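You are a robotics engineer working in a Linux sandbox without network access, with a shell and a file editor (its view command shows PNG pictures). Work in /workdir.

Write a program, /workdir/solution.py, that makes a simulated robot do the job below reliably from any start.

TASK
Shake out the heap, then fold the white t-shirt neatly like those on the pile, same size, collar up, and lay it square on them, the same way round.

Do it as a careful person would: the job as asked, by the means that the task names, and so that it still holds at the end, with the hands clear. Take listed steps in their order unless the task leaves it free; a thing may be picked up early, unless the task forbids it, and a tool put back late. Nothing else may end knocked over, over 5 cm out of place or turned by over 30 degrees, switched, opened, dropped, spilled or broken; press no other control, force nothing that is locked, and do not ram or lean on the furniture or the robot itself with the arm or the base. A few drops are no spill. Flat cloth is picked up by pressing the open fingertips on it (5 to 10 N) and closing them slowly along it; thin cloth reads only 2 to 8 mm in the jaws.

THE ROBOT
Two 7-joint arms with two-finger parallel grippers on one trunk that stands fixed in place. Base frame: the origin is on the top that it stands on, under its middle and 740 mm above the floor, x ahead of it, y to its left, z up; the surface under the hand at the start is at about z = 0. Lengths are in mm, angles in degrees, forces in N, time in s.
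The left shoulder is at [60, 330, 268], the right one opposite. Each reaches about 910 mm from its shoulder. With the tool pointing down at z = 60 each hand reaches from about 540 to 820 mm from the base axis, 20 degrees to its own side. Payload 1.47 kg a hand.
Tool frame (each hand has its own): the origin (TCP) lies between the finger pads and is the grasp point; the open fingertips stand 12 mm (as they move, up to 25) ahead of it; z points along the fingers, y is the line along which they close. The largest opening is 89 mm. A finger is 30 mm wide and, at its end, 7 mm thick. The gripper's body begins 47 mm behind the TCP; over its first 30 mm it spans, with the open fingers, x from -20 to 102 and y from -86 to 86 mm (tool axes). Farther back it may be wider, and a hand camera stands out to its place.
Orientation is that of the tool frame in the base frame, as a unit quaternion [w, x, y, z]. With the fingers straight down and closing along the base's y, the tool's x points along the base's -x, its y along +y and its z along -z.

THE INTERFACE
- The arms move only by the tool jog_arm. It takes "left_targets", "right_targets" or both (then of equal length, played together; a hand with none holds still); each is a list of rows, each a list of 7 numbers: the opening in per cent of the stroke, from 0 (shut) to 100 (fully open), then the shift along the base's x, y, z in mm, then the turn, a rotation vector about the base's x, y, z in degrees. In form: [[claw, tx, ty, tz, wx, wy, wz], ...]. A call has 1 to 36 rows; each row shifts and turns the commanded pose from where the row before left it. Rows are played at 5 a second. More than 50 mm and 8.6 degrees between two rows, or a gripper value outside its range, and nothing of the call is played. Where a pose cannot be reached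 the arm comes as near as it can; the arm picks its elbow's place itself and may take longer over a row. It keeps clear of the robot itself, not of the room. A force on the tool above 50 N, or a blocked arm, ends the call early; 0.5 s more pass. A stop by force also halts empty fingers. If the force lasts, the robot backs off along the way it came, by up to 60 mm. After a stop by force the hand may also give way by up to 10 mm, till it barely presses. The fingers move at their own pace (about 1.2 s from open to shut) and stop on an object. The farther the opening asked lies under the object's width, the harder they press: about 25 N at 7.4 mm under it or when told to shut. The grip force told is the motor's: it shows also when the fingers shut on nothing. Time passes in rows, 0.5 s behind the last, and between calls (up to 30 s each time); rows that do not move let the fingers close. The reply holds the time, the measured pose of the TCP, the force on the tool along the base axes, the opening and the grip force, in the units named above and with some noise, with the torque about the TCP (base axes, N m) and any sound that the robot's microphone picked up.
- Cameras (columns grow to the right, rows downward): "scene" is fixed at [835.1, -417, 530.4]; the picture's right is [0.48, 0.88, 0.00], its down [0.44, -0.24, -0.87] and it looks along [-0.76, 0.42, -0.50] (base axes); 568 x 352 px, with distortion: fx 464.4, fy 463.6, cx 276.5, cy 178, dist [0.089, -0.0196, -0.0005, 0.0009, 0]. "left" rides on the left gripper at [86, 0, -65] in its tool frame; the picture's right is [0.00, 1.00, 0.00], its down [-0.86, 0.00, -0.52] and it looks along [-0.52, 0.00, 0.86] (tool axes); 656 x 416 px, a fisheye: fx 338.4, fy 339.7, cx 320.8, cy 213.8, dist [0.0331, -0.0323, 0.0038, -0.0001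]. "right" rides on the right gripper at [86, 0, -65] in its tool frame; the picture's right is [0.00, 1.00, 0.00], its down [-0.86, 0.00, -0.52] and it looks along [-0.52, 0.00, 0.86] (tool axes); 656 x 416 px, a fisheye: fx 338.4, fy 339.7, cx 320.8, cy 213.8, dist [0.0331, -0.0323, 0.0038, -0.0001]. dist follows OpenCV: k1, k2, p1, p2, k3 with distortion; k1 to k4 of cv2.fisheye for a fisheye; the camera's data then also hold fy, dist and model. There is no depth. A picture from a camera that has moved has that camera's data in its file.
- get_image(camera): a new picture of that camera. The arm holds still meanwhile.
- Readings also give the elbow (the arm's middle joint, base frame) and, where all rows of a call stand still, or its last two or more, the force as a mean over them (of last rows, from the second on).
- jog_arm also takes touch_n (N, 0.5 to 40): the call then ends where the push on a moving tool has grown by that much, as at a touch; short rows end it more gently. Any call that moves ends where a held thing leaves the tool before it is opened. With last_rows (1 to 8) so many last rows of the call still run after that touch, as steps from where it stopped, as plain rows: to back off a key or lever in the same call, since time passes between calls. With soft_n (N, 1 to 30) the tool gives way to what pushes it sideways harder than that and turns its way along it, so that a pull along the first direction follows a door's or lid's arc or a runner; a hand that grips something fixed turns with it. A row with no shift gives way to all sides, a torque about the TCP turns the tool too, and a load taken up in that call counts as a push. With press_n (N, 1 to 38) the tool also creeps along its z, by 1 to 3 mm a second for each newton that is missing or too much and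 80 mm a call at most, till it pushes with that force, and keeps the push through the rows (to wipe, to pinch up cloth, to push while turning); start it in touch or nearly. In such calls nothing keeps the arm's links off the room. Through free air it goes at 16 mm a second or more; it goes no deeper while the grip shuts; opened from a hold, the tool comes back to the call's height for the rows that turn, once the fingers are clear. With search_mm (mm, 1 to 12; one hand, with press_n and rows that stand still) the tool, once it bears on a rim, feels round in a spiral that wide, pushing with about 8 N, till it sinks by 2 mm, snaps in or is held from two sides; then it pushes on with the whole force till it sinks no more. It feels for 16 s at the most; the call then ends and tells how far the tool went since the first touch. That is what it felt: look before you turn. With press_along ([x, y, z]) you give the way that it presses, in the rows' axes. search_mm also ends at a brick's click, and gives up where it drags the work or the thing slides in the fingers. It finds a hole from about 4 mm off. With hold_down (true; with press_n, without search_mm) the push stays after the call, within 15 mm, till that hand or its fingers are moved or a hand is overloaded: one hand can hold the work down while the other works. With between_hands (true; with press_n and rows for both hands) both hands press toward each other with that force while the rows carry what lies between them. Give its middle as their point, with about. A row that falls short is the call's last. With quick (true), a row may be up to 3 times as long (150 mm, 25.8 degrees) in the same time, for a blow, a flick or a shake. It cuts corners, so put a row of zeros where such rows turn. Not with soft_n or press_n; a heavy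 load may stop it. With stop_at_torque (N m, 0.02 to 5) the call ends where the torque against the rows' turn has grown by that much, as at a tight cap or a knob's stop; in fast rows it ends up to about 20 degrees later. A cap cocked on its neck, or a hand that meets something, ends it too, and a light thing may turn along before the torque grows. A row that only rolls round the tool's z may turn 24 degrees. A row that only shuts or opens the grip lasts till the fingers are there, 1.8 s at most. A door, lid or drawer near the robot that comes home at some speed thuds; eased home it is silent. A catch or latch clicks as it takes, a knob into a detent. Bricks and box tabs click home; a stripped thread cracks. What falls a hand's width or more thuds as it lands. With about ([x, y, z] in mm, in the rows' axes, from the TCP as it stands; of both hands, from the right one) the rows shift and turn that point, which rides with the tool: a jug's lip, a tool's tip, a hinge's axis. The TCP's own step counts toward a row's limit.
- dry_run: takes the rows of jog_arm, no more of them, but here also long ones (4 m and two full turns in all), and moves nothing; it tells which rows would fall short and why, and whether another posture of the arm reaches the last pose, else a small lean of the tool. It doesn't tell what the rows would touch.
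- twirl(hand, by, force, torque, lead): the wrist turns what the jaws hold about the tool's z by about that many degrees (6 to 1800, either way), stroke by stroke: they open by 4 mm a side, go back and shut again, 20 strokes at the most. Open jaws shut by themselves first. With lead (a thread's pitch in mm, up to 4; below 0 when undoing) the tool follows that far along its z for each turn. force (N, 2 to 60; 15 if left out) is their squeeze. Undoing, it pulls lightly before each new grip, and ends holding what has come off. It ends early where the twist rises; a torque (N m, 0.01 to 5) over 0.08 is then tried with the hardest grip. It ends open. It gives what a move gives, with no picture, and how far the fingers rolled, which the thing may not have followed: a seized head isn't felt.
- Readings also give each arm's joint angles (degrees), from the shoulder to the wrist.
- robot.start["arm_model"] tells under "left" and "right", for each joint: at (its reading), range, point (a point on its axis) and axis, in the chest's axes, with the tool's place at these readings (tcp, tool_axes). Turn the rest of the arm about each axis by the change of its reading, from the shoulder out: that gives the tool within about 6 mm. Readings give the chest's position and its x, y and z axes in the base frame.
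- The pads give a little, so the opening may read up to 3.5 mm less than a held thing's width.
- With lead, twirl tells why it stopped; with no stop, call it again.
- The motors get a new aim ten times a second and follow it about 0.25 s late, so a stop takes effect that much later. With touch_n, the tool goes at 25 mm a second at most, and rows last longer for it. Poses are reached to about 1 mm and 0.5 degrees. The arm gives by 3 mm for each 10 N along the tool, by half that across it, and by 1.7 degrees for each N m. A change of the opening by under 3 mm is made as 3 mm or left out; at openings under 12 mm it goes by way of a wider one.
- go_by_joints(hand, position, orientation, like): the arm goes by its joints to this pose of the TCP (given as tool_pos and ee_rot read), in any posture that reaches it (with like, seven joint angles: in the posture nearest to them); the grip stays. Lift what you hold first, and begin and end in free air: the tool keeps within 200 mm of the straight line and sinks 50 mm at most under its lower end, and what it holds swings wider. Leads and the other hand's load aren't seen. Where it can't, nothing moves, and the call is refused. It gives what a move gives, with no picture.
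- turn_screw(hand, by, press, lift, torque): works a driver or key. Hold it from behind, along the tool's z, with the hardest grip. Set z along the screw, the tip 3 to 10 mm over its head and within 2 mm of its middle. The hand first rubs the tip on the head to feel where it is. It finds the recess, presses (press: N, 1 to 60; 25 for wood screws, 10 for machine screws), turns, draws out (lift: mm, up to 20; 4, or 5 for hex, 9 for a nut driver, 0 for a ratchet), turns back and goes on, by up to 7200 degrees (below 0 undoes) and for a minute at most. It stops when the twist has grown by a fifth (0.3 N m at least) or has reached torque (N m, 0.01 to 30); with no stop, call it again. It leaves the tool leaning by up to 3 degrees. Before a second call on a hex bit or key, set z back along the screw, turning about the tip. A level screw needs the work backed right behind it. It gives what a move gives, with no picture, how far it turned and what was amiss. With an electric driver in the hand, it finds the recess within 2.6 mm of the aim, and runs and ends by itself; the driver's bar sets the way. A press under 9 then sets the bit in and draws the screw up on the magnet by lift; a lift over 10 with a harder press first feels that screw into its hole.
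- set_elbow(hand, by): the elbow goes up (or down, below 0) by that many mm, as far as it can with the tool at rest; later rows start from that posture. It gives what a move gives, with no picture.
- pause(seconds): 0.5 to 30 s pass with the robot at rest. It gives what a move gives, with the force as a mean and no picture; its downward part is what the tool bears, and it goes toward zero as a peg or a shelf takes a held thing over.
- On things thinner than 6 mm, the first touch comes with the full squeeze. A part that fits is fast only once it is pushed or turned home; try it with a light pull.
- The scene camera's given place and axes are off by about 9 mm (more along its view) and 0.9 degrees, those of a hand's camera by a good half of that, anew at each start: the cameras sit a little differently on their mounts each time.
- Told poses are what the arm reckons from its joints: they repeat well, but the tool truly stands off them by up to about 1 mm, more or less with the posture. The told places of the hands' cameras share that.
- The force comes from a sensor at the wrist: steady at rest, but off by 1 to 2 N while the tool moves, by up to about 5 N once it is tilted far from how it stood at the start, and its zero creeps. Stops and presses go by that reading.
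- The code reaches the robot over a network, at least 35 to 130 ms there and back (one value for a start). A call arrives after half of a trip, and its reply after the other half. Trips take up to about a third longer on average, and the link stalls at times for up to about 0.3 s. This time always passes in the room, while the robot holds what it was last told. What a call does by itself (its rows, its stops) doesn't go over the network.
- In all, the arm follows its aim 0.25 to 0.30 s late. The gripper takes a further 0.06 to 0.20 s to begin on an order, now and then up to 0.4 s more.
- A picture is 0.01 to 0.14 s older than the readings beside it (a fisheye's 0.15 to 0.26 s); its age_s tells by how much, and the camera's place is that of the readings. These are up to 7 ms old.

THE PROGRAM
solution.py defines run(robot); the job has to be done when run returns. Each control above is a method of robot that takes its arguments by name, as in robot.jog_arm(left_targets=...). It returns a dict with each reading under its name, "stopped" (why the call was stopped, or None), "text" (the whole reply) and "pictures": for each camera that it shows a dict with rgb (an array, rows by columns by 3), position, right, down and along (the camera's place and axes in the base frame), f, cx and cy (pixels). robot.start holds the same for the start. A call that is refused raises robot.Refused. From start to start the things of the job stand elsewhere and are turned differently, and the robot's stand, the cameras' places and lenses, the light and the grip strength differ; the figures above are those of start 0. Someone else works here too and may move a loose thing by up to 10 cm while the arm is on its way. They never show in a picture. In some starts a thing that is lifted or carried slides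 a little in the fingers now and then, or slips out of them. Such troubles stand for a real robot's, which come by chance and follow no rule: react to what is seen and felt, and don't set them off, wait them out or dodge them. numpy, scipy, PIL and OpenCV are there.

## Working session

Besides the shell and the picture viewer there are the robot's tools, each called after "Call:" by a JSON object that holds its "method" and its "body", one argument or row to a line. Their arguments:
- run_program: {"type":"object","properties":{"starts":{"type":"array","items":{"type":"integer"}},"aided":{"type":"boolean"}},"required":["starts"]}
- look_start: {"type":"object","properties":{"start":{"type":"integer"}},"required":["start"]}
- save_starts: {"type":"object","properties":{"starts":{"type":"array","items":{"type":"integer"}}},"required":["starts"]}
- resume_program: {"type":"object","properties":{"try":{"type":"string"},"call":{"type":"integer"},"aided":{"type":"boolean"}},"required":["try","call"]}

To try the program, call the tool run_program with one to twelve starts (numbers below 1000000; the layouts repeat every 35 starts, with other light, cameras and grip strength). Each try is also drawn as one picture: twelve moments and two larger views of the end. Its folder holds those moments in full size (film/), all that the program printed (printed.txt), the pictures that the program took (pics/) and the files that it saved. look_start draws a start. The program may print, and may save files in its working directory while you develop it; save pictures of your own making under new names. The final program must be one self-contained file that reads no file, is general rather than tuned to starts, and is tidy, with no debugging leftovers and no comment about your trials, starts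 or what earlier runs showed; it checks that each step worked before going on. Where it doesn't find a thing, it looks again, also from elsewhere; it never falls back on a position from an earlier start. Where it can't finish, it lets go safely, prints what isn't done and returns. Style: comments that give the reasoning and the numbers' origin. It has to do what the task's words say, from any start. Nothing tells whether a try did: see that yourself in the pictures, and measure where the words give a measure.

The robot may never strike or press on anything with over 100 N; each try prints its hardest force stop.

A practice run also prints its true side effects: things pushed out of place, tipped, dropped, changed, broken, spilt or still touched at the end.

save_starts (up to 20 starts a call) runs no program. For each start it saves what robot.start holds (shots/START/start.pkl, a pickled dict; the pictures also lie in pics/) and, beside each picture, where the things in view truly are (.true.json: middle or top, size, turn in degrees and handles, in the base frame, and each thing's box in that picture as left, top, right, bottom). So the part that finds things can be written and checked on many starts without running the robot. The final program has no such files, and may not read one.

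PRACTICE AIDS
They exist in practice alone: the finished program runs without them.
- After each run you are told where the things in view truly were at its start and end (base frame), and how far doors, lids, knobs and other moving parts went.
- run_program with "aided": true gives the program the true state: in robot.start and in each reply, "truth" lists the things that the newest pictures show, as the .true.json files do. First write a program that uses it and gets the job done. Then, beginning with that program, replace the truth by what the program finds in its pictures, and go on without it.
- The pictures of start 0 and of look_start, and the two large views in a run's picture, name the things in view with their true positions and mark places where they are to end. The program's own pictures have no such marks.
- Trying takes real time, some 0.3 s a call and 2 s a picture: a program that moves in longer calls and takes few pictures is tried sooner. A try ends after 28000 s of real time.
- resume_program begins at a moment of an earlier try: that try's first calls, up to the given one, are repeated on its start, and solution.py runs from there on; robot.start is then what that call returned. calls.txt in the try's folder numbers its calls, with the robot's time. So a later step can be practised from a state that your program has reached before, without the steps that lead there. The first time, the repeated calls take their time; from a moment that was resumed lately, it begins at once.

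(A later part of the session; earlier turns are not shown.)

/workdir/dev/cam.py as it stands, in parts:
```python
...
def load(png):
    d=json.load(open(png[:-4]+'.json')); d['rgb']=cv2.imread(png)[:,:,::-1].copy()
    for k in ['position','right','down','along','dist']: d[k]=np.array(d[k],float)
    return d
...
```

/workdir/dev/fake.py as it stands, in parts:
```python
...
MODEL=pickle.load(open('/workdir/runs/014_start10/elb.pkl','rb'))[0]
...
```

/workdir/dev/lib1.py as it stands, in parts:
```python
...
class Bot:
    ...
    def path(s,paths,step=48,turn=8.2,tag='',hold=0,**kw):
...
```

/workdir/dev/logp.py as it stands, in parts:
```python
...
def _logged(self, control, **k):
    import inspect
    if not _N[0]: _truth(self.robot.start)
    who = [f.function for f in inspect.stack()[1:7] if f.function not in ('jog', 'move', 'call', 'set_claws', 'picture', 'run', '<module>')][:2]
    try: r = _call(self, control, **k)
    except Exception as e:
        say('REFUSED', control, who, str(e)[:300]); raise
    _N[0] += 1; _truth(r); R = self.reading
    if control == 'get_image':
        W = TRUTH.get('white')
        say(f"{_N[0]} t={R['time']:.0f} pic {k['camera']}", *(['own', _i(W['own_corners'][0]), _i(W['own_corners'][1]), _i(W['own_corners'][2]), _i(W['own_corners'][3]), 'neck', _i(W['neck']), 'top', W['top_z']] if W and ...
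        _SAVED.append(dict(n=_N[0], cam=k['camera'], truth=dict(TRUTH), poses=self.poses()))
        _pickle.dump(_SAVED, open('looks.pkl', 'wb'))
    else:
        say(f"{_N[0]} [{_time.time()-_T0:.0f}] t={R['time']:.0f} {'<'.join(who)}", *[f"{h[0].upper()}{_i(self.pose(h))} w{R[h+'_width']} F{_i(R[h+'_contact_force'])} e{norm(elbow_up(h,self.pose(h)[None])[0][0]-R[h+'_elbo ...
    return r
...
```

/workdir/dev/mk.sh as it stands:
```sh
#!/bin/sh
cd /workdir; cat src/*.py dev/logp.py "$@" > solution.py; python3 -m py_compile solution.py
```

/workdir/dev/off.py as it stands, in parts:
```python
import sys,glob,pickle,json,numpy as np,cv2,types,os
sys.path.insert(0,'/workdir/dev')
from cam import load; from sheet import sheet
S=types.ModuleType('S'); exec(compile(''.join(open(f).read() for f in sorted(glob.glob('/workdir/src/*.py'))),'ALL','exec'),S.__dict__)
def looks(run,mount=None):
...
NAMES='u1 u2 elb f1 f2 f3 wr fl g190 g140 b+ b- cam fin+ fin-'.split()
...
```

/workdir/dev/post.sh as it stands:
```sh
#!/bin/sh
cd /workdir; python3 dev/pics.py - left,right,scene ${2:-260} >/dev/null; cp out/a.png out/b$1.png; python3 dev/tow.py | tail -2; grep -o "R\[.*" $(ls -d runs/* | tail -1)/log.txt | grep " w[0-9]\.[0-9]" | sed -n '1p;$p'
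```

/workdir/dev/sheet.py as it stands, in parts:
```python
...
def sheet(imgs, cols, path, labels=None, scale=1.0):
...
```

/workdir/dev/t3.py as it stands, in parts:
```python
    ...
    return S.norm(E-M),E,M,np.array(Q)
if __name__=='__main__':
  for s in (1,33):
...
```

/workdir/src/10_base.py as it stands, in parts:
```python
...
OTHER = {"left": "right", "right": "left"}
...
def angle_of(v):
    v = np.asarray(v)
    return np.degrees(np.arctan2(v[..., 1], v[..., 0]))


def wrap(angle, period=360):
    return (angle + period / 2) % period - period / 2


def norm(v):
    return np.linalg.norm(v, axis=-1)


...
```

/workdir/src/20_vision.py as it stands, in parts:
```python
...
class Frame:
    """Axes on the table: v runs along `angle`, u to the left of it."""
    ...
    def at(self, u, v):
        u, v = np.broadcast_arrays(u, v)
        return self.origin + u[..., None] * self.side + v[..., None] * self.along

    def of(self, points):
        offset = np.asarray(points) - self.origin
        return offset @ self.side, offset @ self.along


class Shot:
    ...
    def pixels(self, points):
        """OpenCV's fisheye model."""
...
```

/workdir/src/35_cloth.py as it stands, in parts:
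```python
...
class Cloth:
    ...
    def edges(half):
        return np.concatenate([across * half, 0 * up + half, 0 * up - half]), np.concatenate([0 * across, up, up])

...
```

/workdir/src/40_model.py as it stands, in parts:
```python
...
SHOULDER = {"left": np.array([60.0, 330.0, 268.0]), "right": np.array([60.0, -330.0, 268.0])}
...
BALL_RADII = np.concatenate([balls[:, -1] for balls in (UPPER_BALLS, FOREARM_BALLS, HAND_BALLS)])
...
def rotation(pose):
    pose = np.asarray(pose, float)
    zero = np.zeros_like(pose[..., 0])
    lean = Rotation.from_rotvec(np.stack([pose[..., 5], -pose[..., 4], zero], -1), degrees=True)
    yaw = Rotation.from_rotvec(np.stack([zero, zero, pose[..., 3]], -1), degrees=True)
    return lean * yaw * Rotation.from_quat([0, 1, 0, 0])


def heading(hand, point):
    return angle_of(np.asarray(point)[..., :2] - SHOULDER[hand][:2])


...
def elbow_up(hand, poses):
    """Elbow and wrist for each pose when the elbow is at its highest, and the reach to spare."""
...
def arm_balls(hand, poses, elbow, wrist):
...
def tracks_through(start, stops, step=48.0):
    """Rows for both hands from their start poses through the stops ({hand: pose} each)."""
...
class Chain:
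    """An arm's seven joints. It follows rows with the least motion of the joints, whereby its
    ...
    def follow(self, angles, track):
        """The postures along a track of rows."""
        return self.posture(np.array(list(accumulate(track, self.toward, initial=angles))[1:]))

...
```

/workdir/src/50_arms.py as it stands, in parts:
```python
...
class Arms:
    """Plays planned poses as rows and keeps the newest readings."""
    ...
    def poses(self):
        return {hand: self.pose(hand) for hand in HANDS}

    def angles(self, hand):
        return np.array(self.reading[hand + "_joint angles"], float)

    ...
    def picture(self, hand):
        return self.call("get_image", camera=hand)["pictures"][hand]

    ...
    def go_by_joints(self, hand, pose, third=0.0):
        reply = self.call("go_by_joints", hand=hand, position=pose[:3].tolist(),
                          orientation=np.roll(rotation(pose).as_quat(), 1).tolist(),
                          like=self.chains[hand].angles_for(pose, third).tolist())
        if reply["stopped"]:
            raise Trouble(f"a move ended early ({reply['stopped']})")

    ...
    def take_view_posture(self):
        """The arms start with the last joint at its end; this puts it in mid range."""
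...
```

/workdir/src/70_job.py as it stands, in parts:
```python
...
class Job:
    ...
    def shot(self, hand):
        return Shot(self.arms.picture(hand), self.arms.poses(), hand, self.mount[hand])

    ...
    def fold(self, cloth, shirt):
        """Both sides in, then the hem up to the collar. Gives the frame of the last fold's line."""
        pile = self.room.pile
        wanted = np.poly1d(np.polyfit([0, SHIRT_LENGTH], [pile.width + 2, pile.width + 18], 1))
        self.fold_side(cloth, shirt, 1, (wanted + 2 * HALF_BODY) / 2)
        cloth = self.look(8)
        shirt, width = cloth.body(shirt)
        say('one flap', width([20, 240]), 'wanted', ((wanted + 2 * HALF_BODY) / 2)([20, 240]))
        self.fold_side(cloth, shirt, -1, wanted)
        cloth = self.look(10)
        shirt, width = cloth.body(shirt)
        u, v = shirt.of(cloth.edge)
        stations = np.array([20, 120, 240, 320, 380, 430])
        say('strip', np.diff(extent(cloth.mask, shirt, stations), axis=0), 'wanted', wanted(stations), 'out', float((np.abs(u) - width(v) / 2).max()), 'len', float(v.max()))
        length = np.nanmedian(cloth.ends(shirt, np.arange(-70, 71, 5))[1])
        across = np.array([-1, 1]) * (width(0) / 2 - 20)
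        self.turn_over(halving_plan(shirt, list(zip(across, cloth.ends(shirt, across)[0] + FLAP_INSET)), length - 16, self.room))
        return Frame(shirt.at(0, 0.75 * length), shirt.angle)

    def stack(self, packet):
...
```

View /workdir/out/a.png

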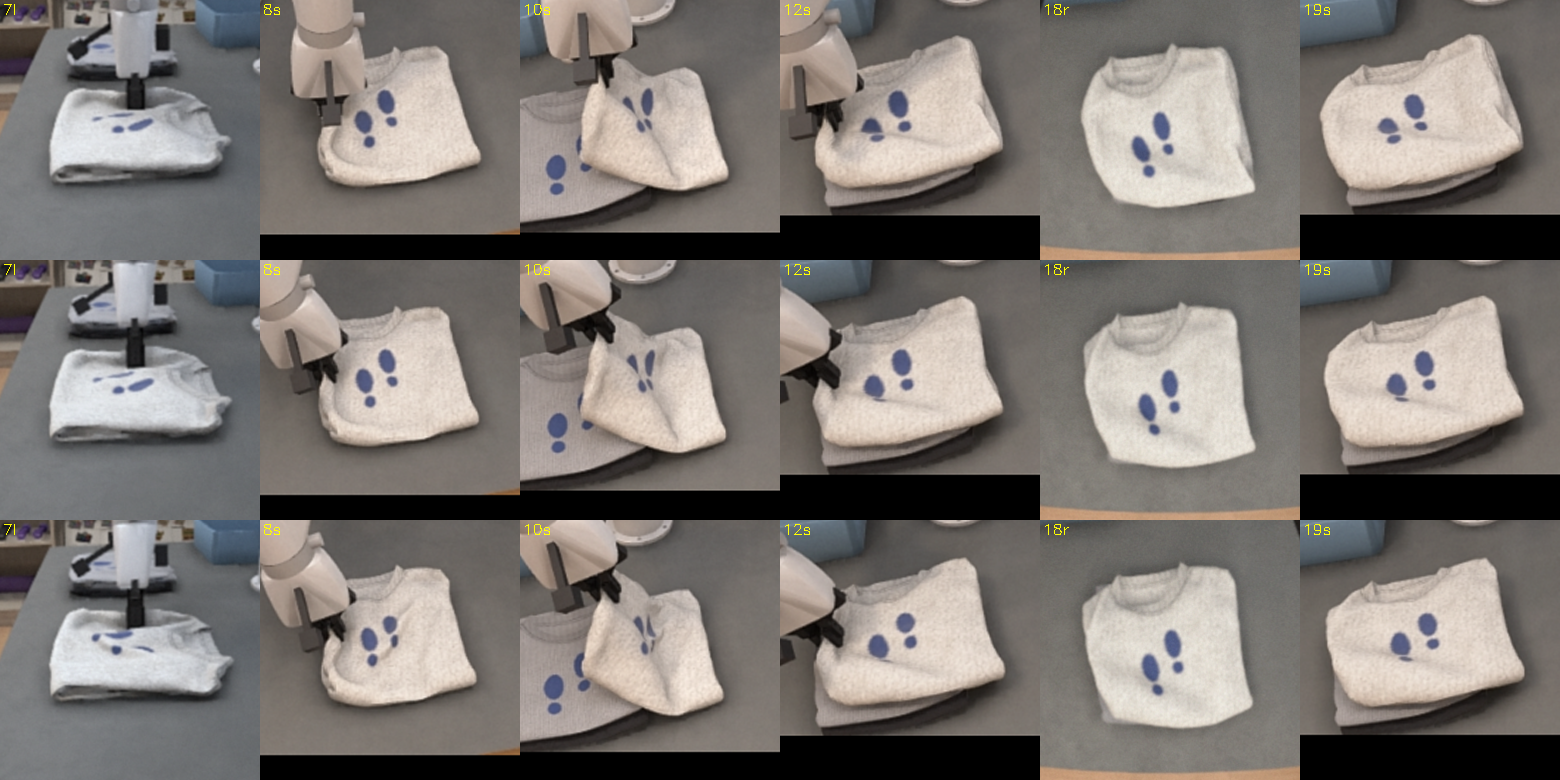

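```bash
cd /workdir
cat > dev/fin.py <<'E'
# result on the pile: top view with the true pile outline and measures.  fin.py 032 033 017:2
import sys; sys.path.insert(0,'/workdir/dev')
from off import *
def local(shot,F,z,half=190,k=1.0):
    g=np.arange(-half,half,1/k); P=F.at(-g[None],-g[:,None]); at=shot.pixels(np.concatenate([P,np.full(P.shape[:2]+(1,),z)],-1)).astype(np.float32)
    im=cv2.remap(shot.picture['rgb'],at,None,cv2.INTER_CUBIC)[:,:,::-1].astype(float); return np.clip(im*225/np.percentile(im,98),0,255).astype(np.uint8).copy(),lambda p:np.round((half-np.stack(F.of(p),-1))*k).astype(np.int32)
def marks(im,to,l):
    W=l['truth'].get('white')
    for c,col in zip(W['own_corners']+[W['neck']],[(0,0,255)]*2+[(255,0,0)]*2+[(0,200,0)]): cv2.circle(im,to(np.array(c[:2])).tolist(),2,col,-1)
def result(run,name,l=None):
    l=l or [l for l in looks(run) if l['cam']!='scene' and 'grey' in l['truth']][-1]; G=l['truth']['grey']; F=S.Frame(G['centre'][:2],G['yaw']+90); W=l['truth']['white']
    im,to=local(l['shot'],F,56,160); g=cv2.GaussianBlur(im.astype(np.float32).mean(2),(0,0),1); m=S.ndi.binary_fill_holes(g>0.8*np.median(g[100:220,100:220])); lab,n=S.ndi.label(S.ndi.binary_opening(m,iterations=2)); m=lab==lab[160,160]
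    txt=''
    if m.sum()>20000:
        r,c=np.nonzero(m); e=[]
        for M in (m,m[:,::-1],m.T,m.T[:,::-1]):
            rows=M[M.any(1)]; x=160-rows.argmax(1); k=len(x); e.append((np.median(x[k//6:-k//6]),x.max()))
        (_,_),(a,b),t=cv2.minAreaRect(np.column_stack([c,r]).astype(np.float32)); e=np.array(e)
        txt=f'size {e[0,0]+e[1,0]:.0f}x{e[2,0]+e[3,0]:.0f} edges(L,R,collar,fold) {(e[:,0]-[107.5,107.5,122,122]).round().astype(int).tolist()} max {(e[:,1]-[107.5,107.5,122,122]).round().astype(int).tolist()} turn {S.wrap(t,90):.0f} fill {m.sum()/a/b:.2f}'
    cv2.polylines(im,[to(F.at(np.array([-1,1,1,-1])*107.5,np.array([-1,-1,1,1])*122))],True,(0,0,255),1); marks(im,to,l); cv2.putText(im,name,(2,14),0,.5,(0,255,255),1)
    print(name,txt,'neck',np.round(F.of(np.array(W['neck'][:2]))).astype(int).tolist(),'top',W['top_z']); return im
if __name__=='__main__':
    ims=[]
    for a in sys.argv[1:]:
        k,*s=a.split(':')
        for run in ([f'runs/{k}_start{x}' for x in s[0].split(',')] if s else sorted(glob.glob(f'runs/{k}_*'))):
            try: ims.append(result(run,run[5:].replace('_start',':')))
            except Exception as e: print(run,repr(e))
    sheet(ims,min(len(ims),5 if len(ims)<11 else 6),'out/a.png')
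E
python3 dev/fin.py 025 032 033 034
```

```text
025:11 size 232x234 edges(L,R,collar,fold) [5, 12, -5, -4] max [10, 18, 6, -3] turn -1 fill 0.89 neck [10, 123] top 90.0
032:11 size 237x229 edges(L,R,collar,fold) [8, 14, -6, -9] max [18, 28, 9, -5] turn -6 fill 0.84 neck [21, 122] top 80.0
033:11 size 238x234 edges(L,R,collar,fold) [0, 22, -5, -5] max [4, 34, 8, -1] turn -3 fill 0.86 neck [2, 123] top 82.0
034:11 size 235x233 edges(L,R,collar,fold) [-8, 28, -7, -4] max [-4, 40, 4, 1] turn -3 fill 0.86 neck [-7, 122] top 82.0
```

View /workdir/out/a.png

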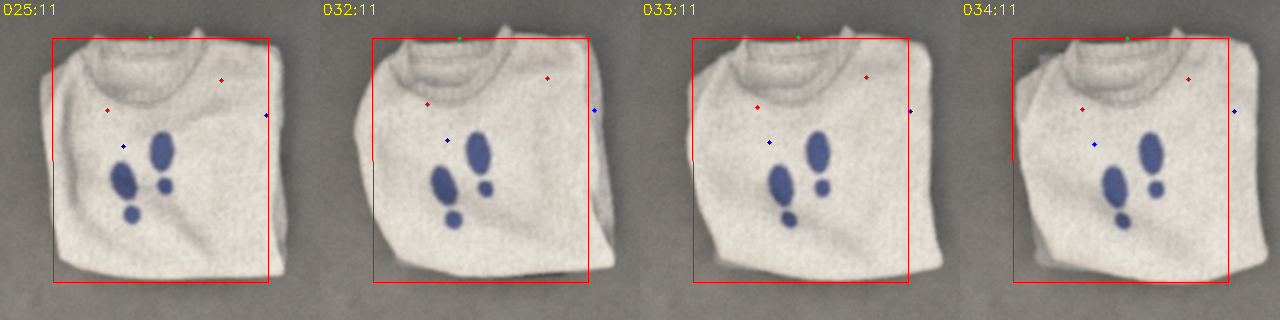

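```bash
cd /workdir && cat > dev/flaps.py <<'E'
# flat shirt, after flap 1, after flap 2, in the frame of the flat shirt
import sys,re; sys.path.insert(0,'/workdir/dev')
from off import *
from fin import marks
def view(shot,F,z,k=0.6):
    u=np.arange(250,-250,-1/k); v=np.arange(510,-30,-1/k); P=F.at(u[None],v[:,None]); at=shot.pixels(np.concatenate([P,np.full(P.shape[:2]+(1,),z)],-1)).astype(np.float32)
    im=cv2.remap(shot.picture['rgb'],at,None,cv2.INTER_CUBIC)[:,:,::-1].astype(float)
    return np.clip(im*225/np.percentile(im,98),0,255).astype(np.uint8).copy(),lambda p:np.round((np.array([250,510])-np.stack(F.of(p),-1))*k).astype(np.int32)
rows=[[],[],[]]
for s in sys.argv[2].split(','):
    run=f'runs/{sys.argv[1]}_start{s}'; L=looks(run); log=open(run+'/log.txt').read().split('\n')
    i=[k for k,x in enumerate(log) if x.startswith('flap ')][int(sys.argv[3]) if len(sys.argv)>3 else 0]; n=int([x for x in log[:i] if ' pic ' in x][-1].split()[0]); k=[l['n'] for l in L].index(n)
    print(s,[x for x in log[i:] if x.startswith(('flap','one flap','strip'))][:4])
    W=L[k]['truth']['white']; o=np.array(W['own_corners'])[:,:2]; F=S.Frame(o[:2].mean(0),S.angle_of(W['neck'][:2]-o[:2].mean(0)))
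    for r,l in zip(rows,L[k:k+3]):
        im,to=view(l['shot'],F,8); marks(im,to,l)
        for u in (-105,0,105): cv2.polylines(im,[to(F.at(u,np.array([-30,510])))],False,(0,0,255),1)
        cv2.putText(im,s,(2,14),0,.5,(0,255,255),1); r.append(im)
sheet(sum(rows,[]),len(rows[0]),'out/a.png')
E
python3 dev/flaps.py 017 2,4,5,10,11
```

```text
2 ['flap 1 [210,383,161,21] [112,123]', 'one flap [278,288] wanted [278,282]', 'flap -1 [169,368,133,23] [80,80]', 'strip [196,208,206,202,205,208] wanted [205,208,212,215,217,218] out 3.15 len 488.97']
4 ['flap 1 [213,385,167,22] [118,118]', 'one flap [275,282] wanted [278,282]', 'flap -1 [163,335,133,20] [83,80]', 'strip [199,209,214,219,235,229] wanted [204,207,211,214,216,217] out 4.99 len 486.46']
5 ['flap 1 [214,385,168,21] [116,119]', 'one flap [278,286] wanted [278,282]', 'flap -1 [188,373,140,21] [78,75]', 'strip [194,208,219,225,233,235] wanted [204,207,211,214,216,217] out 2.29 len 487.57']
10 ['flap 1 [198,335,164,33] [118,122]', 'one flap [280,283] wanted [277,281]', 'flap -1 [183,346,133,28] [82,77]', 'strip [201,202,208,210,217,219] wanted [203,206,210,213,215,216] out 8.2 len 481.59']
11 ['flap 1 [194,335,169,40] [131,117]', 'one flap [284,286] wanted [277,281]', 'flap -1 [184,370,136,21] [83,74]', 'strip [206,221,223,227,231,229] wanted [203,206,210,213,215,216] out 3.73 len 485.24']
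```

View /workdir/out/a.png

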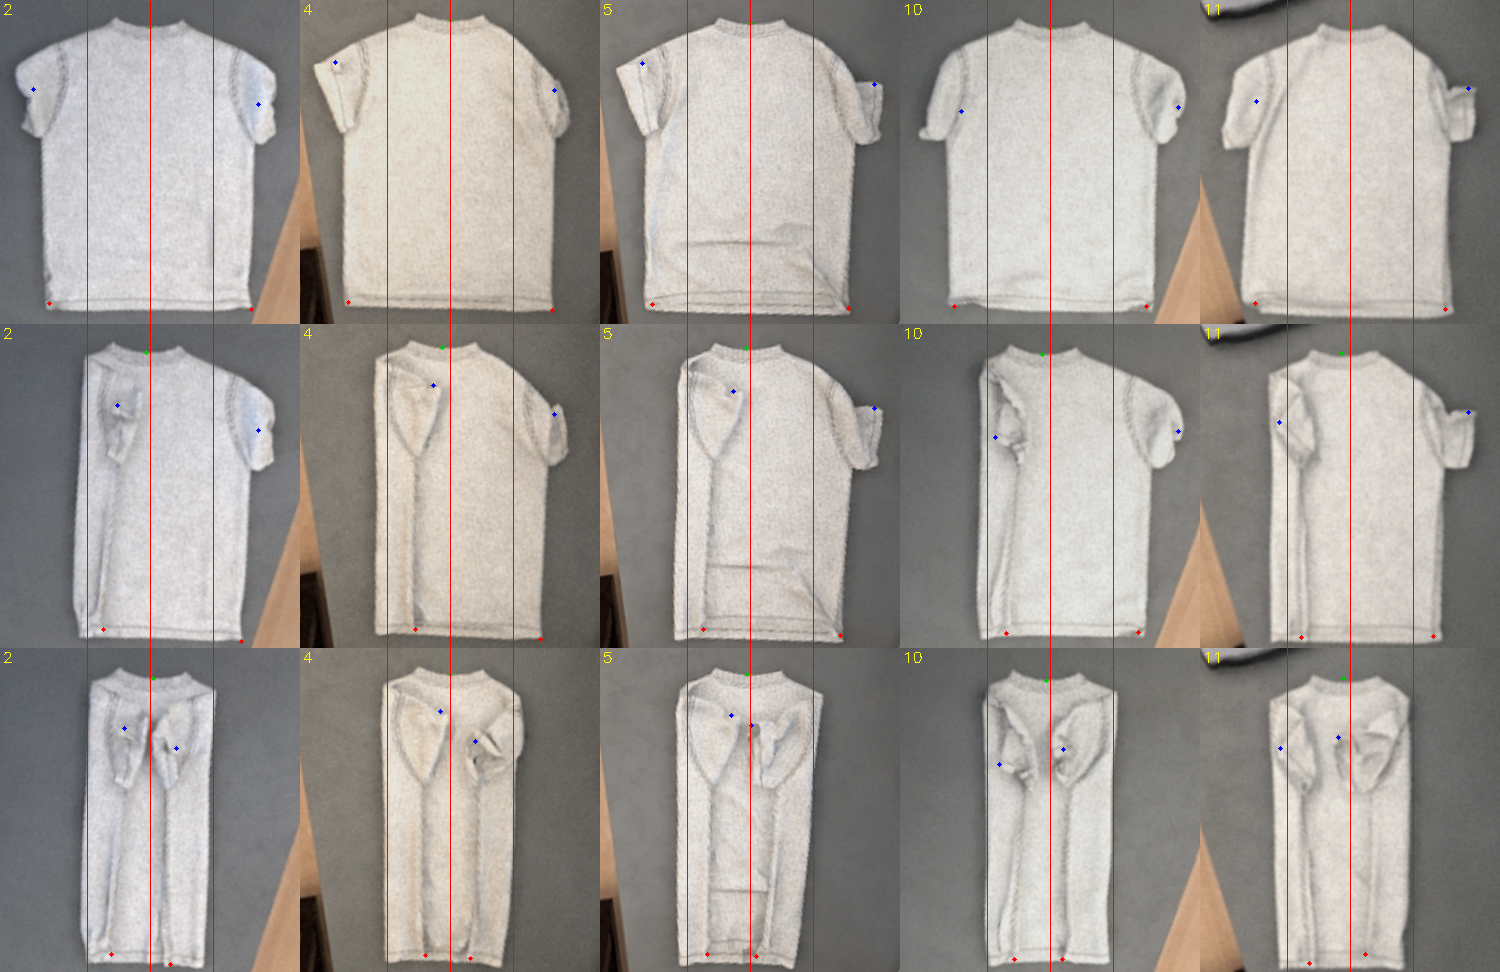

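```bash
cd /workdir && for s in 0 1 2 4 5 6 7 10 11 22 30 33; do echo "== $s: $(head -1 runs/017_start$s/log.txt)"; grep -n "TROUBLE\|STOP\|REFUSED\|DONE" runs/017_start$s/log.txt | cut -c1-260 | head -6; done
```

```text
== 0: variant 2
85:TROUBLE Trouble('a move ended early (out of reach)')
119:REFUSED go_by_joints ['go_by_joints', 'travel'] it found no way there; nothing moved
120:TROUBLE Trouble('no clear way for the arms')
122:REFUSED go_by_joints ['go_by_joints', 'travel'] it found no way there; nothing moved
123:TROUBLE Trouble('no clear way for the arms')
== 1: variant 0
131:TROUBLE Trouble('a move ended early (stopped (left hand): the arm was blocked (arm near the other arm); the commanded pose is now the measured one)')
== 2: variant 0
375:DONE
== 4: variant 0
319:DONE
== 5: variant 2
29:TROUBLE Missed('a pinch took no cloth')
393:DONE
== 6: variant 1
16:STOP Trouble('the arms cannot get into place for a look')
== 7: variant 2
219:REFUSED go_by_joints ['go_by_joints', 'travel'] it found no way there; nothing moved
220:TROUBLE Trouble('no clear way for the arms')
== 10: variant 0
212:DONE
== 11: variant 0
194:DONE
== 22: variant 0
86:REFUSED go_by_joints ['go_by_joints', 'travel'] it found no way there; nothing moved
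87:TROUBLE Trouble('no clear way for the arms')
91:REFUSED go_by_joints ['go_by_joints', 'travel'] it found no way there; nothing moved
92:TROUBLE Trouble('no clear way for the arms')
96:REFUSED go_by_joints ['go_by_joints', 'travel'] it found no way there; nothing moved
97:TROUBLE Trouble('no clear way for the arms')
== 30: variant 2
119:TROUBLE Trouble('the arms cannot make a fold where the shirt lies')
== 33: variant 2
107:REFUSED go_by_joints ['go_by_joints', 'travel'] it found no way there; nothing moved
108:TROUBLE Trouble('no clear way for the arms')
110:REFUSED go_by_joints ['go_by_joints', 'travel'] it found no way there; nothing moved
111:TROUBLE Trouble('no clear way for the arms')
113:REFUSED go_by_joints ['go_by_joints', 'travel'] it found no way there; nothing moved
114:TROUBLE Trouble('no clear way for the arms')
```

```bash
cd /workdir && for s in 0 7 22 33; do echo "== $s"; n=$(grep -n "TROUBLE" runs/017_start$s/log.txt | head -1 | cut -d: -f1); sed -n "$((n-4)),$((n))p" runs/017_start$s/log.txt | cut -c1-230; done; cat dev/t7.py
```

```text
== 0
64 [613] t=142 go_by_joints<reset_elbows L[183,-51,158,150,0,0] w1.5 F[0,0,0] e1 R[460,-212,157,151,0,0] w1.9 F[0,0,0] e1 
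65 [626] t=144 carry<lay L[118,-163,31,150,1,-6] w1.5 F[1,0,1] e11 R[395,-325,31,151,0,0] w1.9 F[0,0,1] e1 
66 [635] t=145 let_go<lay L[118,-163,31,150,1,-6] w30.7 F[0,0,0] e12 R[394,-325,31,151,0,0] w30.7 F[0,0,0] e1 
67 [645] t=147 let_go<lay L[109,-179,94,150,1,-9] w30.7 F[0,0,0] e10 R[385,-340,105,150,0,0] w30.7 F[1,0,0] e8  left hand out of reach, approached as far as the arm can: row 6 (row 6: the arm 
TROUBLE Trouble('a move ended early (out of reach)')
== 7
174 [1490] t=351 go_by_joints<travel L[381,331,520,180,5,0] w31.0 F[0,-1,0] e0 R[300,0,630,180,29,5] w30.2 F[0,0,0] e1 
175 [1492] t=353 hold_eye<view L[381,331,520,180,5,0] w31.0 F[0,-1,0] e0 R[300,0,630,180,29,5] w88.9 F[0,0,0] e1 
176 t=353 pic right own [465,463,2] [526,121,10] [196,-15,10] [140,480,7] neck [269,230,6] top 29.0
REFUSED go_by_joints ['go_by_joints', 'travel'] it found no way there; nothing moved
TROUBLE Trouble('no clear way for the arms')
== 22
69 [722] t=142 go_by_joints<travel L[380,330,520,180,5,0] w31.7 F[0,0,0] e1 R[300,0,631,180,29,5] w31.7 F[0,0,0] e1 
70 [730] t=143 hold_eye<view L[380,331,520,180,5,0] w31.7 F[0,0,0] e1 R[300,0,630,180,29,5] w88.7 F[0,0,0] e1 
71 t=143 pic right own [193,-39,10] [282,197,2] [95,493,15] [469,187,9] neck [319,426,2] top 36.0
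REFUSED go_by_joints ['go_by_joints', 'travel'] it found no way there; nothing moved
TROUBLE Trouble('no clear way for the arms')
== 33
82 [808] t=178 carry<lay L[394,332,31,28,0,0] w1.9 F[0,-1,0] e1 R[117,173,30,208,-1,-12] w1.9 F[0,0,0] e41 
83 [816] t=180 let_go<lay L[395,332,31,28,0,0] w31.2 F[0,0,0] e1 R[117,174,31,208,-1,-12] w30.8 F[0,0,0] e41 
84 [821] t=181 let_go<lay L[385,350,126,28,0,0] w31.2 F[1,0,0] e54 R[107,191,126,208,-1,0] w30.8 F[0,0,0] e30 
REFUSED go_by_joints ['go_by_joints', 'travel'] it found no way there; nothing moved
TROUBLE Trouble('no clear way for the arms')
# debug a failing route
import sys; sys.argv=sys.argv[:1]+sys.argv[1:]
exec(open('dev/t5.py').read().split("PL={}")[0]); PL={}
old=S.route
def spy(chains,angles,begin,goal,room,refused):
    r=old(chains,angles,begin,goal,room,refused)
    if r is None:
        print('begin',{h:begin[h].round().tolist() for h in S.HANDS},{h:angles[h].round().tolist() for h in S.HANDS},'goal',{h:goal[h].round().tolist() for h in S.HANDS})
        for h in S.HANDS:
            o=S.OTHER[h]
            for p in [goal[h],*S.rests(h,room),S.eased(h,[*begin[h][:2],330,*begin[h][3:]],room)]:
                tr,po=chains[h].sweep(angles[h],chains[h].angles_for(p)); T={h:tr,o:begin[o][None]}; P={h:po,o:chains[o].follow(angles[o],T[o])}
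                print('  ',h,p.round().tolist(),why(T,room,P)[:2],'stray',S.norm(tr[:,:3]-np.linspace(tr[0,:3],tr[-1,:3],len(tr))).max().round(),'low',tr[:,2].min().round())
    return r
S.route=spy
s,seed=map(int,sys.argv[1].split(':')); ROOM=room_of(s); trial(s,seed)
```

```bash
cd /workdir && cat > dev/e27.py <<'E'
def run(robot):
    A=Arms(robot); A.take_view_posture(); out=[]
    for h,sg in (('left',1),('right',-1)):
        A.go_by_joints(OTHER[h],np.array([380,-sg*330,520,180,5,0.])); A.go_by_joints(h,np.array([400,sg*60,200,heading(h,[400,sg*60])+180,0,0.]))
        for y in ((-250,-180,-100,0,100,200,330,450) if sg>0 else (-180,0,200)):
            for z in (35,130,330):
                for dy in (-90,0,90):
                    p=np.array([330,sg*y,z,heading(h,[150,sg*y])+180+dy,0,0.]); T=tracks_through(A.poses(),[{h:p}],200)[h]; T=T[np.linspace(0,len(T)-1,min(len(T),5)).round().astype(int)]
                    T=np.vstack([T,p-np.arange(1,31)[:,None]*[10,0,0,0,0,0]])
                    rows=[[35.,*map(float,(b-a)[:3]),*map(float,(rotation(b)*rotation(a).inv()).as_rotvec(degrees=True))] for a,b in zip(T,T[1:])]
                    try: r=robot.dry_run(**{h+'_targets':rows})['text']
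                    except robot.Refused as e: r='REFUSED '+str(e)
                    out.append((h,T,A.angles(h),r))
    _pickle.dump(out,open('dry.pkl','wb'))
E
dev/mk.sh dev/e27.py
```

```text
(no output)
```

Call:
{"method": "run_program", "body": {
  "starts": [0],
  "aided": true
}}

```text
start 0: the program ran to its end; ended at 26 s after 105 calls; force stops 0; side effects: none; picture: runs/035_start0/film.png
truly, at the start (base frame, mm): white t-shirt middle [418.0, -172.0, 37.0], its own corners (two of the hem, then the upper outer ends) [[498.0, -176.0, 1.0], [418.0, -195.0, 1.0], [400.0, -71.0, 1.0], [476.0, -243.0, 3.0]], the middle of its top edge [334.0, -112.0, 2.0], 16% lying open; folded grey t-shirt middle [448.0, -506.0, 31.0], turned 97.0 degrees; folded black t-shirt middle [446.0, -502.0, 10.0], turned 94.0 degrees
truly, at the end (base frame, mm): white t-shirt middle [418.0, -172.0, 37.0], its own corners (two of the hem, then the upper outer ends) [[498.0, -176.0, 1.0], [418.0, -195.0, 1.0], [400.0, -71.0, 1.0], [476.0, -243.0, 3.0]], the middle of its top edge [334.0, -112.0, 2.0], 16% lying open
```

```bash
cd /workdir && python3 - <<'E'
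import pickle
D=pickle.load(open('runs/035_start0/dry.pkl','rb'))
for k in (10,31,58): print(D[k][1][-1].round(),len(D[k][1]),D[k][3][:900],'\n')
E
```

```text
[  30. -180.   35.  100.    0.    0.] 35 left hand would fall short: row 26, 27, 28, 29, 30, 31, 32, 33, 34 (row 26: the arm would meet the other arm; short by 11.0 mm and 0.0 degrees; no clear posture reaches the last pose from here; it does with the tool turned by [-15.0, -3.0, 0.0] degrees about the base axes) 

[ 30.   0. 130. 105.   0.   0.] 35 left hand would fall short: row 31, 32, 33, 34 (row 31: the arm would meet the robot's body; short by 10.0 mm and 0.0 degrees; no clear posture reaches the last pose from here) 

[ 30. 330. 130. 180.   0.   0.] 35 left hand would fall short: row 19, 20, 21, 22, 23, 24, 25, 26, 27, 28, 29, 30, 31, 32, 33, 34 (row 19: the arm would meet the robot's body; short by 10.0 mm and 0.0 degrees; no clear posture reaches the last pose from here) 
```

```bash
cd /workdir && cat > /tmp/d.py <<'E'
import sys,re,collections; sys.path.insert(0,'/workdir/dev')
from fake import *
D=pickle.load(open('runs/035_start0/dry.pkl','rb')); out=collections.defaultdict(list)
for h,T,q,txt in D:
    m=re.search(r'\(row (\d+): ([^;]*);',txt)
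    if not m: continue
    k=int(m[1]); ch=S.Chain(h,MODEL[h]); fine=S.tracks_through({x:T[0] for x in S.HANDS},[{h:p} for p in T[1:k+1]],30)[h]
    e,w,sp=ch.follow(q,fine); b=S.arm_balls(h,fine,e,w)[-1]; fl,z=b[:,:2],b[:,2]; G={'mast':S.norm(fl)-40}
    for side in S.HANDS:
        c=np.hypot(S.norm(fl-S.SHOULDER[side][:2]),np.maximum(z-268,0))-60
        if side==h: c[:7]=np.inf
        G['own' if side==h else 'other']=c
    o=S.OTHER[h]; P=np.array([[380,S.SHOULDER[o][1],520,180,5,0.]]); ob=S.arm_balls(o,P,*S.elbow_up(o,P)[:2])[0]; G['arm']=(S.norm(b[:,None]-ob)-S.BALL_RADII).min(1)
    g,n,i=min(((x-S.BALL_RADII).min(),n,(x-S.BALL_RADII).argmin()) for n,x in G.items())
    out[m[2][:40],n].append(f"{g:.0f}{NAMES[i]}({T[k][0]:.0f},{T[k][1]:.0f},{T[k][2]:.0f})")
for k,v in out.items(): print(k,' '.join(v),'\n')
E
OMP_NUM_THREADS=1 python3 /tmp/d.py; sed -n 120,131p runs/017_start1/log.txt | cut -c1-200
```

```text
("the arm would meet the robot's body", 'other') -12cam(200,-250,35) 3b+(170,-250,35) 

('the arm would meet the other arm', 'other') 3b+(150,-250,35) -18cam(190,-250,130) -4b+(160,-250,130) 22b+(170,-250,130) 26b-(110,-180,35) -6cam(110,-180,35) 38cam(150,-180,130) 9cam(130,-180,130) 1cam(120,180,35) 26b+(110,180,35) 9cam(130,180,130) 38cam(150,180,130) 

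('the arm would meet the other arm', 'arm') -25fl(330,-250,330) -25fl(330,-250,330) -25fl(330,-250,330) 

('the arm would meet the other arm', 'mast') 16f2(110,-180,35) 37f2(140,-180,130) -1f3(90,-180,330) 18f3(120,-180,330) -2f3(90,-180,330) 27f2(120,180,35) 40f2(140,180,130) -1f3(90,180,330) 20f3(120,180,330) 0f3(90,180,330) 

("the arm would meet the robot's body", 'mast') -33wr(40,-100,35) -39wr(40,-100,35) -43cam(110,0,35) -16b+(100,0,35) -30fl(60,0,35) -51cam(80,0,130) -55b+(60,0,130) -50fl(40,0,130) -60fl(30,0,330) -30fl(60,0,35) -16b-(100,0,35) -43cam(110,0,35) -50fl(40,0,130) -55b-(60,0,130) -51cam(80,0,130) -60fl(30,0,330) 

('joint 4 at its end (1 is at the shoulder', 'own') 26b+(160,200,35) 61fl(170,200,35) 22b+(220,330,35) 61fl(230,330,35) 25b+(170,450,35) 32b-(180,450,35) 

("the arm would meet the robot's body", 'own') 47b-(190,200,35) 15b+(140,200,130) 15b-(140,200,130) 42b-(240,330,35) 12b+(210,330,130) 14g140(180,330,130) 12b-(210,330,130) 1fin+(130,330,330) -12fin+(80,330,330) 1fin-(130,330,330) 67fl(190,450,35) 12b+(150,450,130) 18b+(100,450,130) 12b-(150,450,130) 47b+(190,-200,35) 67fl(180,-200,35) 39b-(180,-200,35) 15b+(140,-200,130) 15b-(140,-200,130) 

92 [807] t=198 pinch<lay L[557,-182,28,190,0,0] w2.0 F[1,1,7] e2 R[263,-232,30,165,-13,3] w2.0 F[0,1,7] e2 
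93 [828] t=201 carry<lay L[591,-176,531,200,39,-37] w2.0 F[0,-1,-1] e1 R[310,-281,535,175,0,0] w2.0 F[0,0,-1] e15 
94 [840] t=203 carry<stretch L[600,-172,532,200,39,-37] w2.0 F[-1,0,-1] e1 R[300,-284,535,175,0,0] w2.0 F[1,0,0] e17 
  span 320.0
95 [859] t=205 shake<lay L[600,-172,531,200,39,-37] w2.0 F[-1,0,0] e2 R[300,-284,535,175,0,0] w2.0 F[1,0,-1] e18 
96 [884] t=209 carry<lay L[497,120,250,200,0,0] w1.6 F[0,0,0] e1 R[194,12,250,175,0,0] w2.0 F[0,0,0] e89 
97 [895] t=211 go_by_joints<reset_elbows L[497,120,250,200,0,0] w1.6 F[0,0,0] e1 R[195,12,250,175,0,0] w2.0 F[0,0,0] e4 
98 [911] t=214 carry<lay L[423,322,31,200,0,0] w1.6 F[0,0,1] e6 R[121,213,31,175,0,6] w2.0 F[0,0,0] e21 
99 [920] t=215 let_go<lay L[423,321,30,200,0,0] w30.8 F[0,0,0] e6 R[121,213,31,175,0,6] w31.2 F[0,0,0] e21 
100 [927] t=217 let_go<lay L[416,341,125,200,0,0] w30.8 F[0,0,0] e30 R[113,232,126,175,2,18] w31.2 F[0,0,0] e14 
101 [928] t=218 go_by_joints<travel L[416,341,125,200,0,0] w30.8 F[0,0,0] e28 R[115,232,127,175,2,18] w31.2 F[0,0,0] e15 stopped (left hand): the arm was blocked (arm near the other arm); the commande
TROUBLE Trouble('a move ended early (stopped (left hand): the arm was blocked (arm near the other arm); the commanded pose is now the measured one)')
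```

```bash
cd /workdir && cat >> /tmp/d.py <<'E'
print('-----')
for h,T,q,txt in D:
    m=re.search(r'\(row (\d+): ([^;]*);',txt)
    if not m or 'other arm' not in m[2] or int(m[1])<6: continue
    k=int(m[1]); ch=S.Chain(h,MODEL[h]); fine=S.tracks_through({x:T[0] for x in S.HANDS},[{h:p} for p in T[1:k+1]],30)[h]
    e,w,sp=ch.follow(q,fine); b=S.arm_balls(h,fine,e,w)[-1]; o=S.OTHER[h]; P=np.array([[380,S.SHOULDER[o][1],520,180,5,0.]]); ob=S.arm_balls(o,P,*S.elbow_up(o,P)[:2])[0]
    g=S.norm(b[:,None]-ob)-S.BALL_RADII-S.BALL_RADII[:,None]; i,j=np.unravel_index(g.argmin(),g.shape); d=S.norm(b-S.SHOULDER[o])-S.BALL_RADII; c=np.hypot(S.norm(b[:,:2]-S.SHOULDER[o][:2]),np.maximum(b[:,2]-268,0))-60-S.BALL_RADII
    print(h[0],T[k][:4].round(),f'arm {g.min():.0f} {NAMES[i]}-{NAMES[j]}  shoulder {d.min():.0f} {NAMES[d.argmin()]} col {c.min():.0f} {NAMES[c.argmin()]}', ob[:3].round().tolist() if k==26 else '')
E
OMP_NUM_THREADS=1 python3 /tmp/d.py | sed -n '/-----/,$p'
```

```text
-----
l [ 150. -250.   35.  189.] arm 60 fl-u1  shoulder 71 fl col 3 b+ 
l [ 190. -250.  130.    9.] arm 76 fl-u1  shoulder 62 cam col -18 cam 
l [ 160. -250.  130.   99.] arm 50 fl-u1  shoulder 70 b+ col -4 b+ 
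l [ 170. -250.  130.  189.] arm 58 fl-u1  shoulder 90 g140 col 22 b+ 
l [ 110. -180.   35.   10.] arm 80 fl-u1  shoulder 109 fl col 26 b- [[21.0, -330.0, 362.0], [-21.0, -330.0, 460.0], [-5.0, -330.0, 558.0]]
l [ 110. -180.   35.  100.] arm 80 fl-u1  shoulder 109 fl col -6 cam [[21.0, -330.0, 362.0], [-21.0, -330.0, 460.0], [-5.0, -330.0, 558.0]]
l [ 110. -180.   35.  190.] arm 80 fl-u1  shoulder 109 fl col 26 b+ [[21.0, -330.0, 362.0], [-21.0, -330.0, 460.0], [-5.0, -330.0, 558.0]]
l [ 150. -180.  130.   10.] arm 87 fl-u1  shoulder 111 cam col 38 cam 
l [ 130. -180.  130.  100.] arm 74 fl-u1  shoulder 85 cam col 9 cam 
l [ 140. -180.  130.  190.] arm 80 fl-u1  shoulder 111 b+ col 41 b+ 
l [  90. -180.  330.   10.] arm 43 b--u1  shoulder 128 fin- col 68 fin- 
l [ 120. -180.  330.  100.] arm 40 cam-u1  shoulder 135 cam col 75 cam 
l [  90. -180.  330.  190.] arm 43 b+-u1  shoulder 128 fin+ col 68 fin+ 
r [120. 180.  35. 170.] arm 85 fl-u1  shoulder 112 fl col 30 b- 
r [120. 180.  35. 260.] arm 85 fl-u1  shoulder 112 fl col 1 cam 
r [110. 180.  35. 350.] arm 80 fl-u1  shoulder 109 fl col 26 b+ [[21.0, 330.0, 362.0], [-21.0, 330.0, 460.0], [-5.0, 330.0, 558.0]]
r [140. 180. 130. 170.] arm 80 fl-u1  shoulder 111 b- col 41 b- 
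r [130. 180. 130. 260.] arm 74 fl-u1  shoulder 85 cam col 9 cam 
r [150. 180. 130. 350.] arm 87 fl-u1  shoulder 111 cam col 38 cam 
r [ 90. 180. 330. 170.] arm 43 b--u1  shoulder 128 fin- col 68 fin- 
r [120. 180. 330. 260.] arm 40 cam-u1  shoulder 135 cam col 75 cam 
r [ 90. 180. 330. 350.] arm 43 b+-u1  shoulder 128 fin+ col 68 fin+ 
```

```bash
cd /workdir
cat dev/row.py | head -30; for s in 2 5 7 4; do echo "$s: $(grep -E '^state|tips|span' runs/017_start$s/log.txt | sed -E "s/state ([0-9.]+) .*'(\w+)'\]/| \2 \1/; s/ +/ /g" | tr '\n' ' ')"; done; OMP_NUM_THREADS=1 python3 dev/row.py 017 2,5,7,4 "scale=0.33,cols=12,first=0"
```

```text
import sys; sys.path.insert(0,'/workdir/dev')
from off import *
def tile(l,box,z=6,marks=True):
    im=colour(l['shot'],z,False); g=np.median(crop(im,(200,550,-300,300))); im=np.clip(im*(0+min(1.6,215/np.percentile(crop(im,box),98))),0,255).astype(np.uint8)
    W=l['truth'].get('white')
    if W and marks:
        for c,col in zip(W['own_corners']+[W['neck']],[(0,0,255)]*2+[(255,0,0)]*2+[(0,200,0)]): dot(im,np.array(c),col,3)
    return crop(im,box)
def rows(runs,first=7,last=99,box=(20,700,-340,400),scale=0.5,cols=None,out='out/a.png',n0=0):
    R=[[l for l in looks(r) if 'shot' in l and l['poses'][l['cam']][2]>550 and l['n']>n0][first:last] for r in runs]
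    n=cols or max(map(len,R)); ims=[];lab=[]
    for r,L in zip(runs,R):
        for l in L: ims.append(cv2.resize(tile(l,box),None,fx=scale,fy=scale,interpolation=cv2.INTER_AREA)); lab.append(f"{r.split('start')[-1]}:{l['n']}")
        while len(ims)%n: ims.append(np.zeros_like(ims[0])); lab.append('')
    for i,t in zip(ims,lab): cv2.putText(i,t,(2,12),0,0.45,(0,255,255),1)
    sheet(ims,n,out)
if __name__=='__main__':
    k=sys.argv[1]; ss=sys.argv[2].split(','); kw=eval('dict('+(sys.argv[3] if len(sys.argv)>3 else '')+')')
    rows([f'runs/{k}_start{s}' for s in ss],**{'first':4,**kw})
2: state 0.42 [] | draw 0.54  tips 460.98 | draw 0.69  tips 467.71 | draw 0.58  tips 437.63  span 438.83 | spread 0.74  tips 435.38  span 438.98 | spread 0.61  tips 384.63  span 439.4 | spread 0.68  tips 457.52 | draw 0.63  tips 511.41  span 535.19 | spread 0.67  tips 524.02  span 527.02 | spread 0.98  span 320.0 | hem 0.99  span 292.87 | hem 0.99  span 320.0 | hem 0.97  span 284.0 | hem 0.98 
5: state 0.44 [] state 0.4 [] | draw 0.66  tips 374.49 | draw 0.59  tips 443.42 | draw 0.61  tips 468.21  span 469.1 | spread 0.71  tips 436.58  span 442.5 | spread 0.72  tips 479.59  span 540.0 | spread 0.62  tips 449.48 | draw 0.56  tips 512.45  span 513.8 | spread 0.58  tips 454.07  span 459.4 | spread 0.96  span 320.0 | hem 0.99  span 320.0 | hem 0.98  span 320.0 | hem 0.99  span 318.76 | hem 0.99 
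7: state 0.41 [] | draw 0.53  tips 467.55 | draw 0.63  tips 472.7 | draw 0.59  tips 459.92  span 508.65 | spread 0.72  tips 469.16  span 457.6 | spread 0.83  tips 530.45  span 540.0 | spread 0.61  tips 499.94 | draw 0.64  tips 525.21  span 540.0 | spread 0.62  tips 498.96  span 471.42 
4: state 0.41 [] | draw 0.58  tips 498.9  span 517.0 | spread 0.61  tips 529.1  span 500.9 | spread 0.93  span 318.72 | hem 0.71  tips 572.24  span 537.2 | spread 0.64  tips 503.5  span 474.7 | spread 0.96  span 320.0 | hem 0.99  span 314.72 | hem 0.98  span 320.0 | hem 0.98  span 320.0 | hem 0.99 
```

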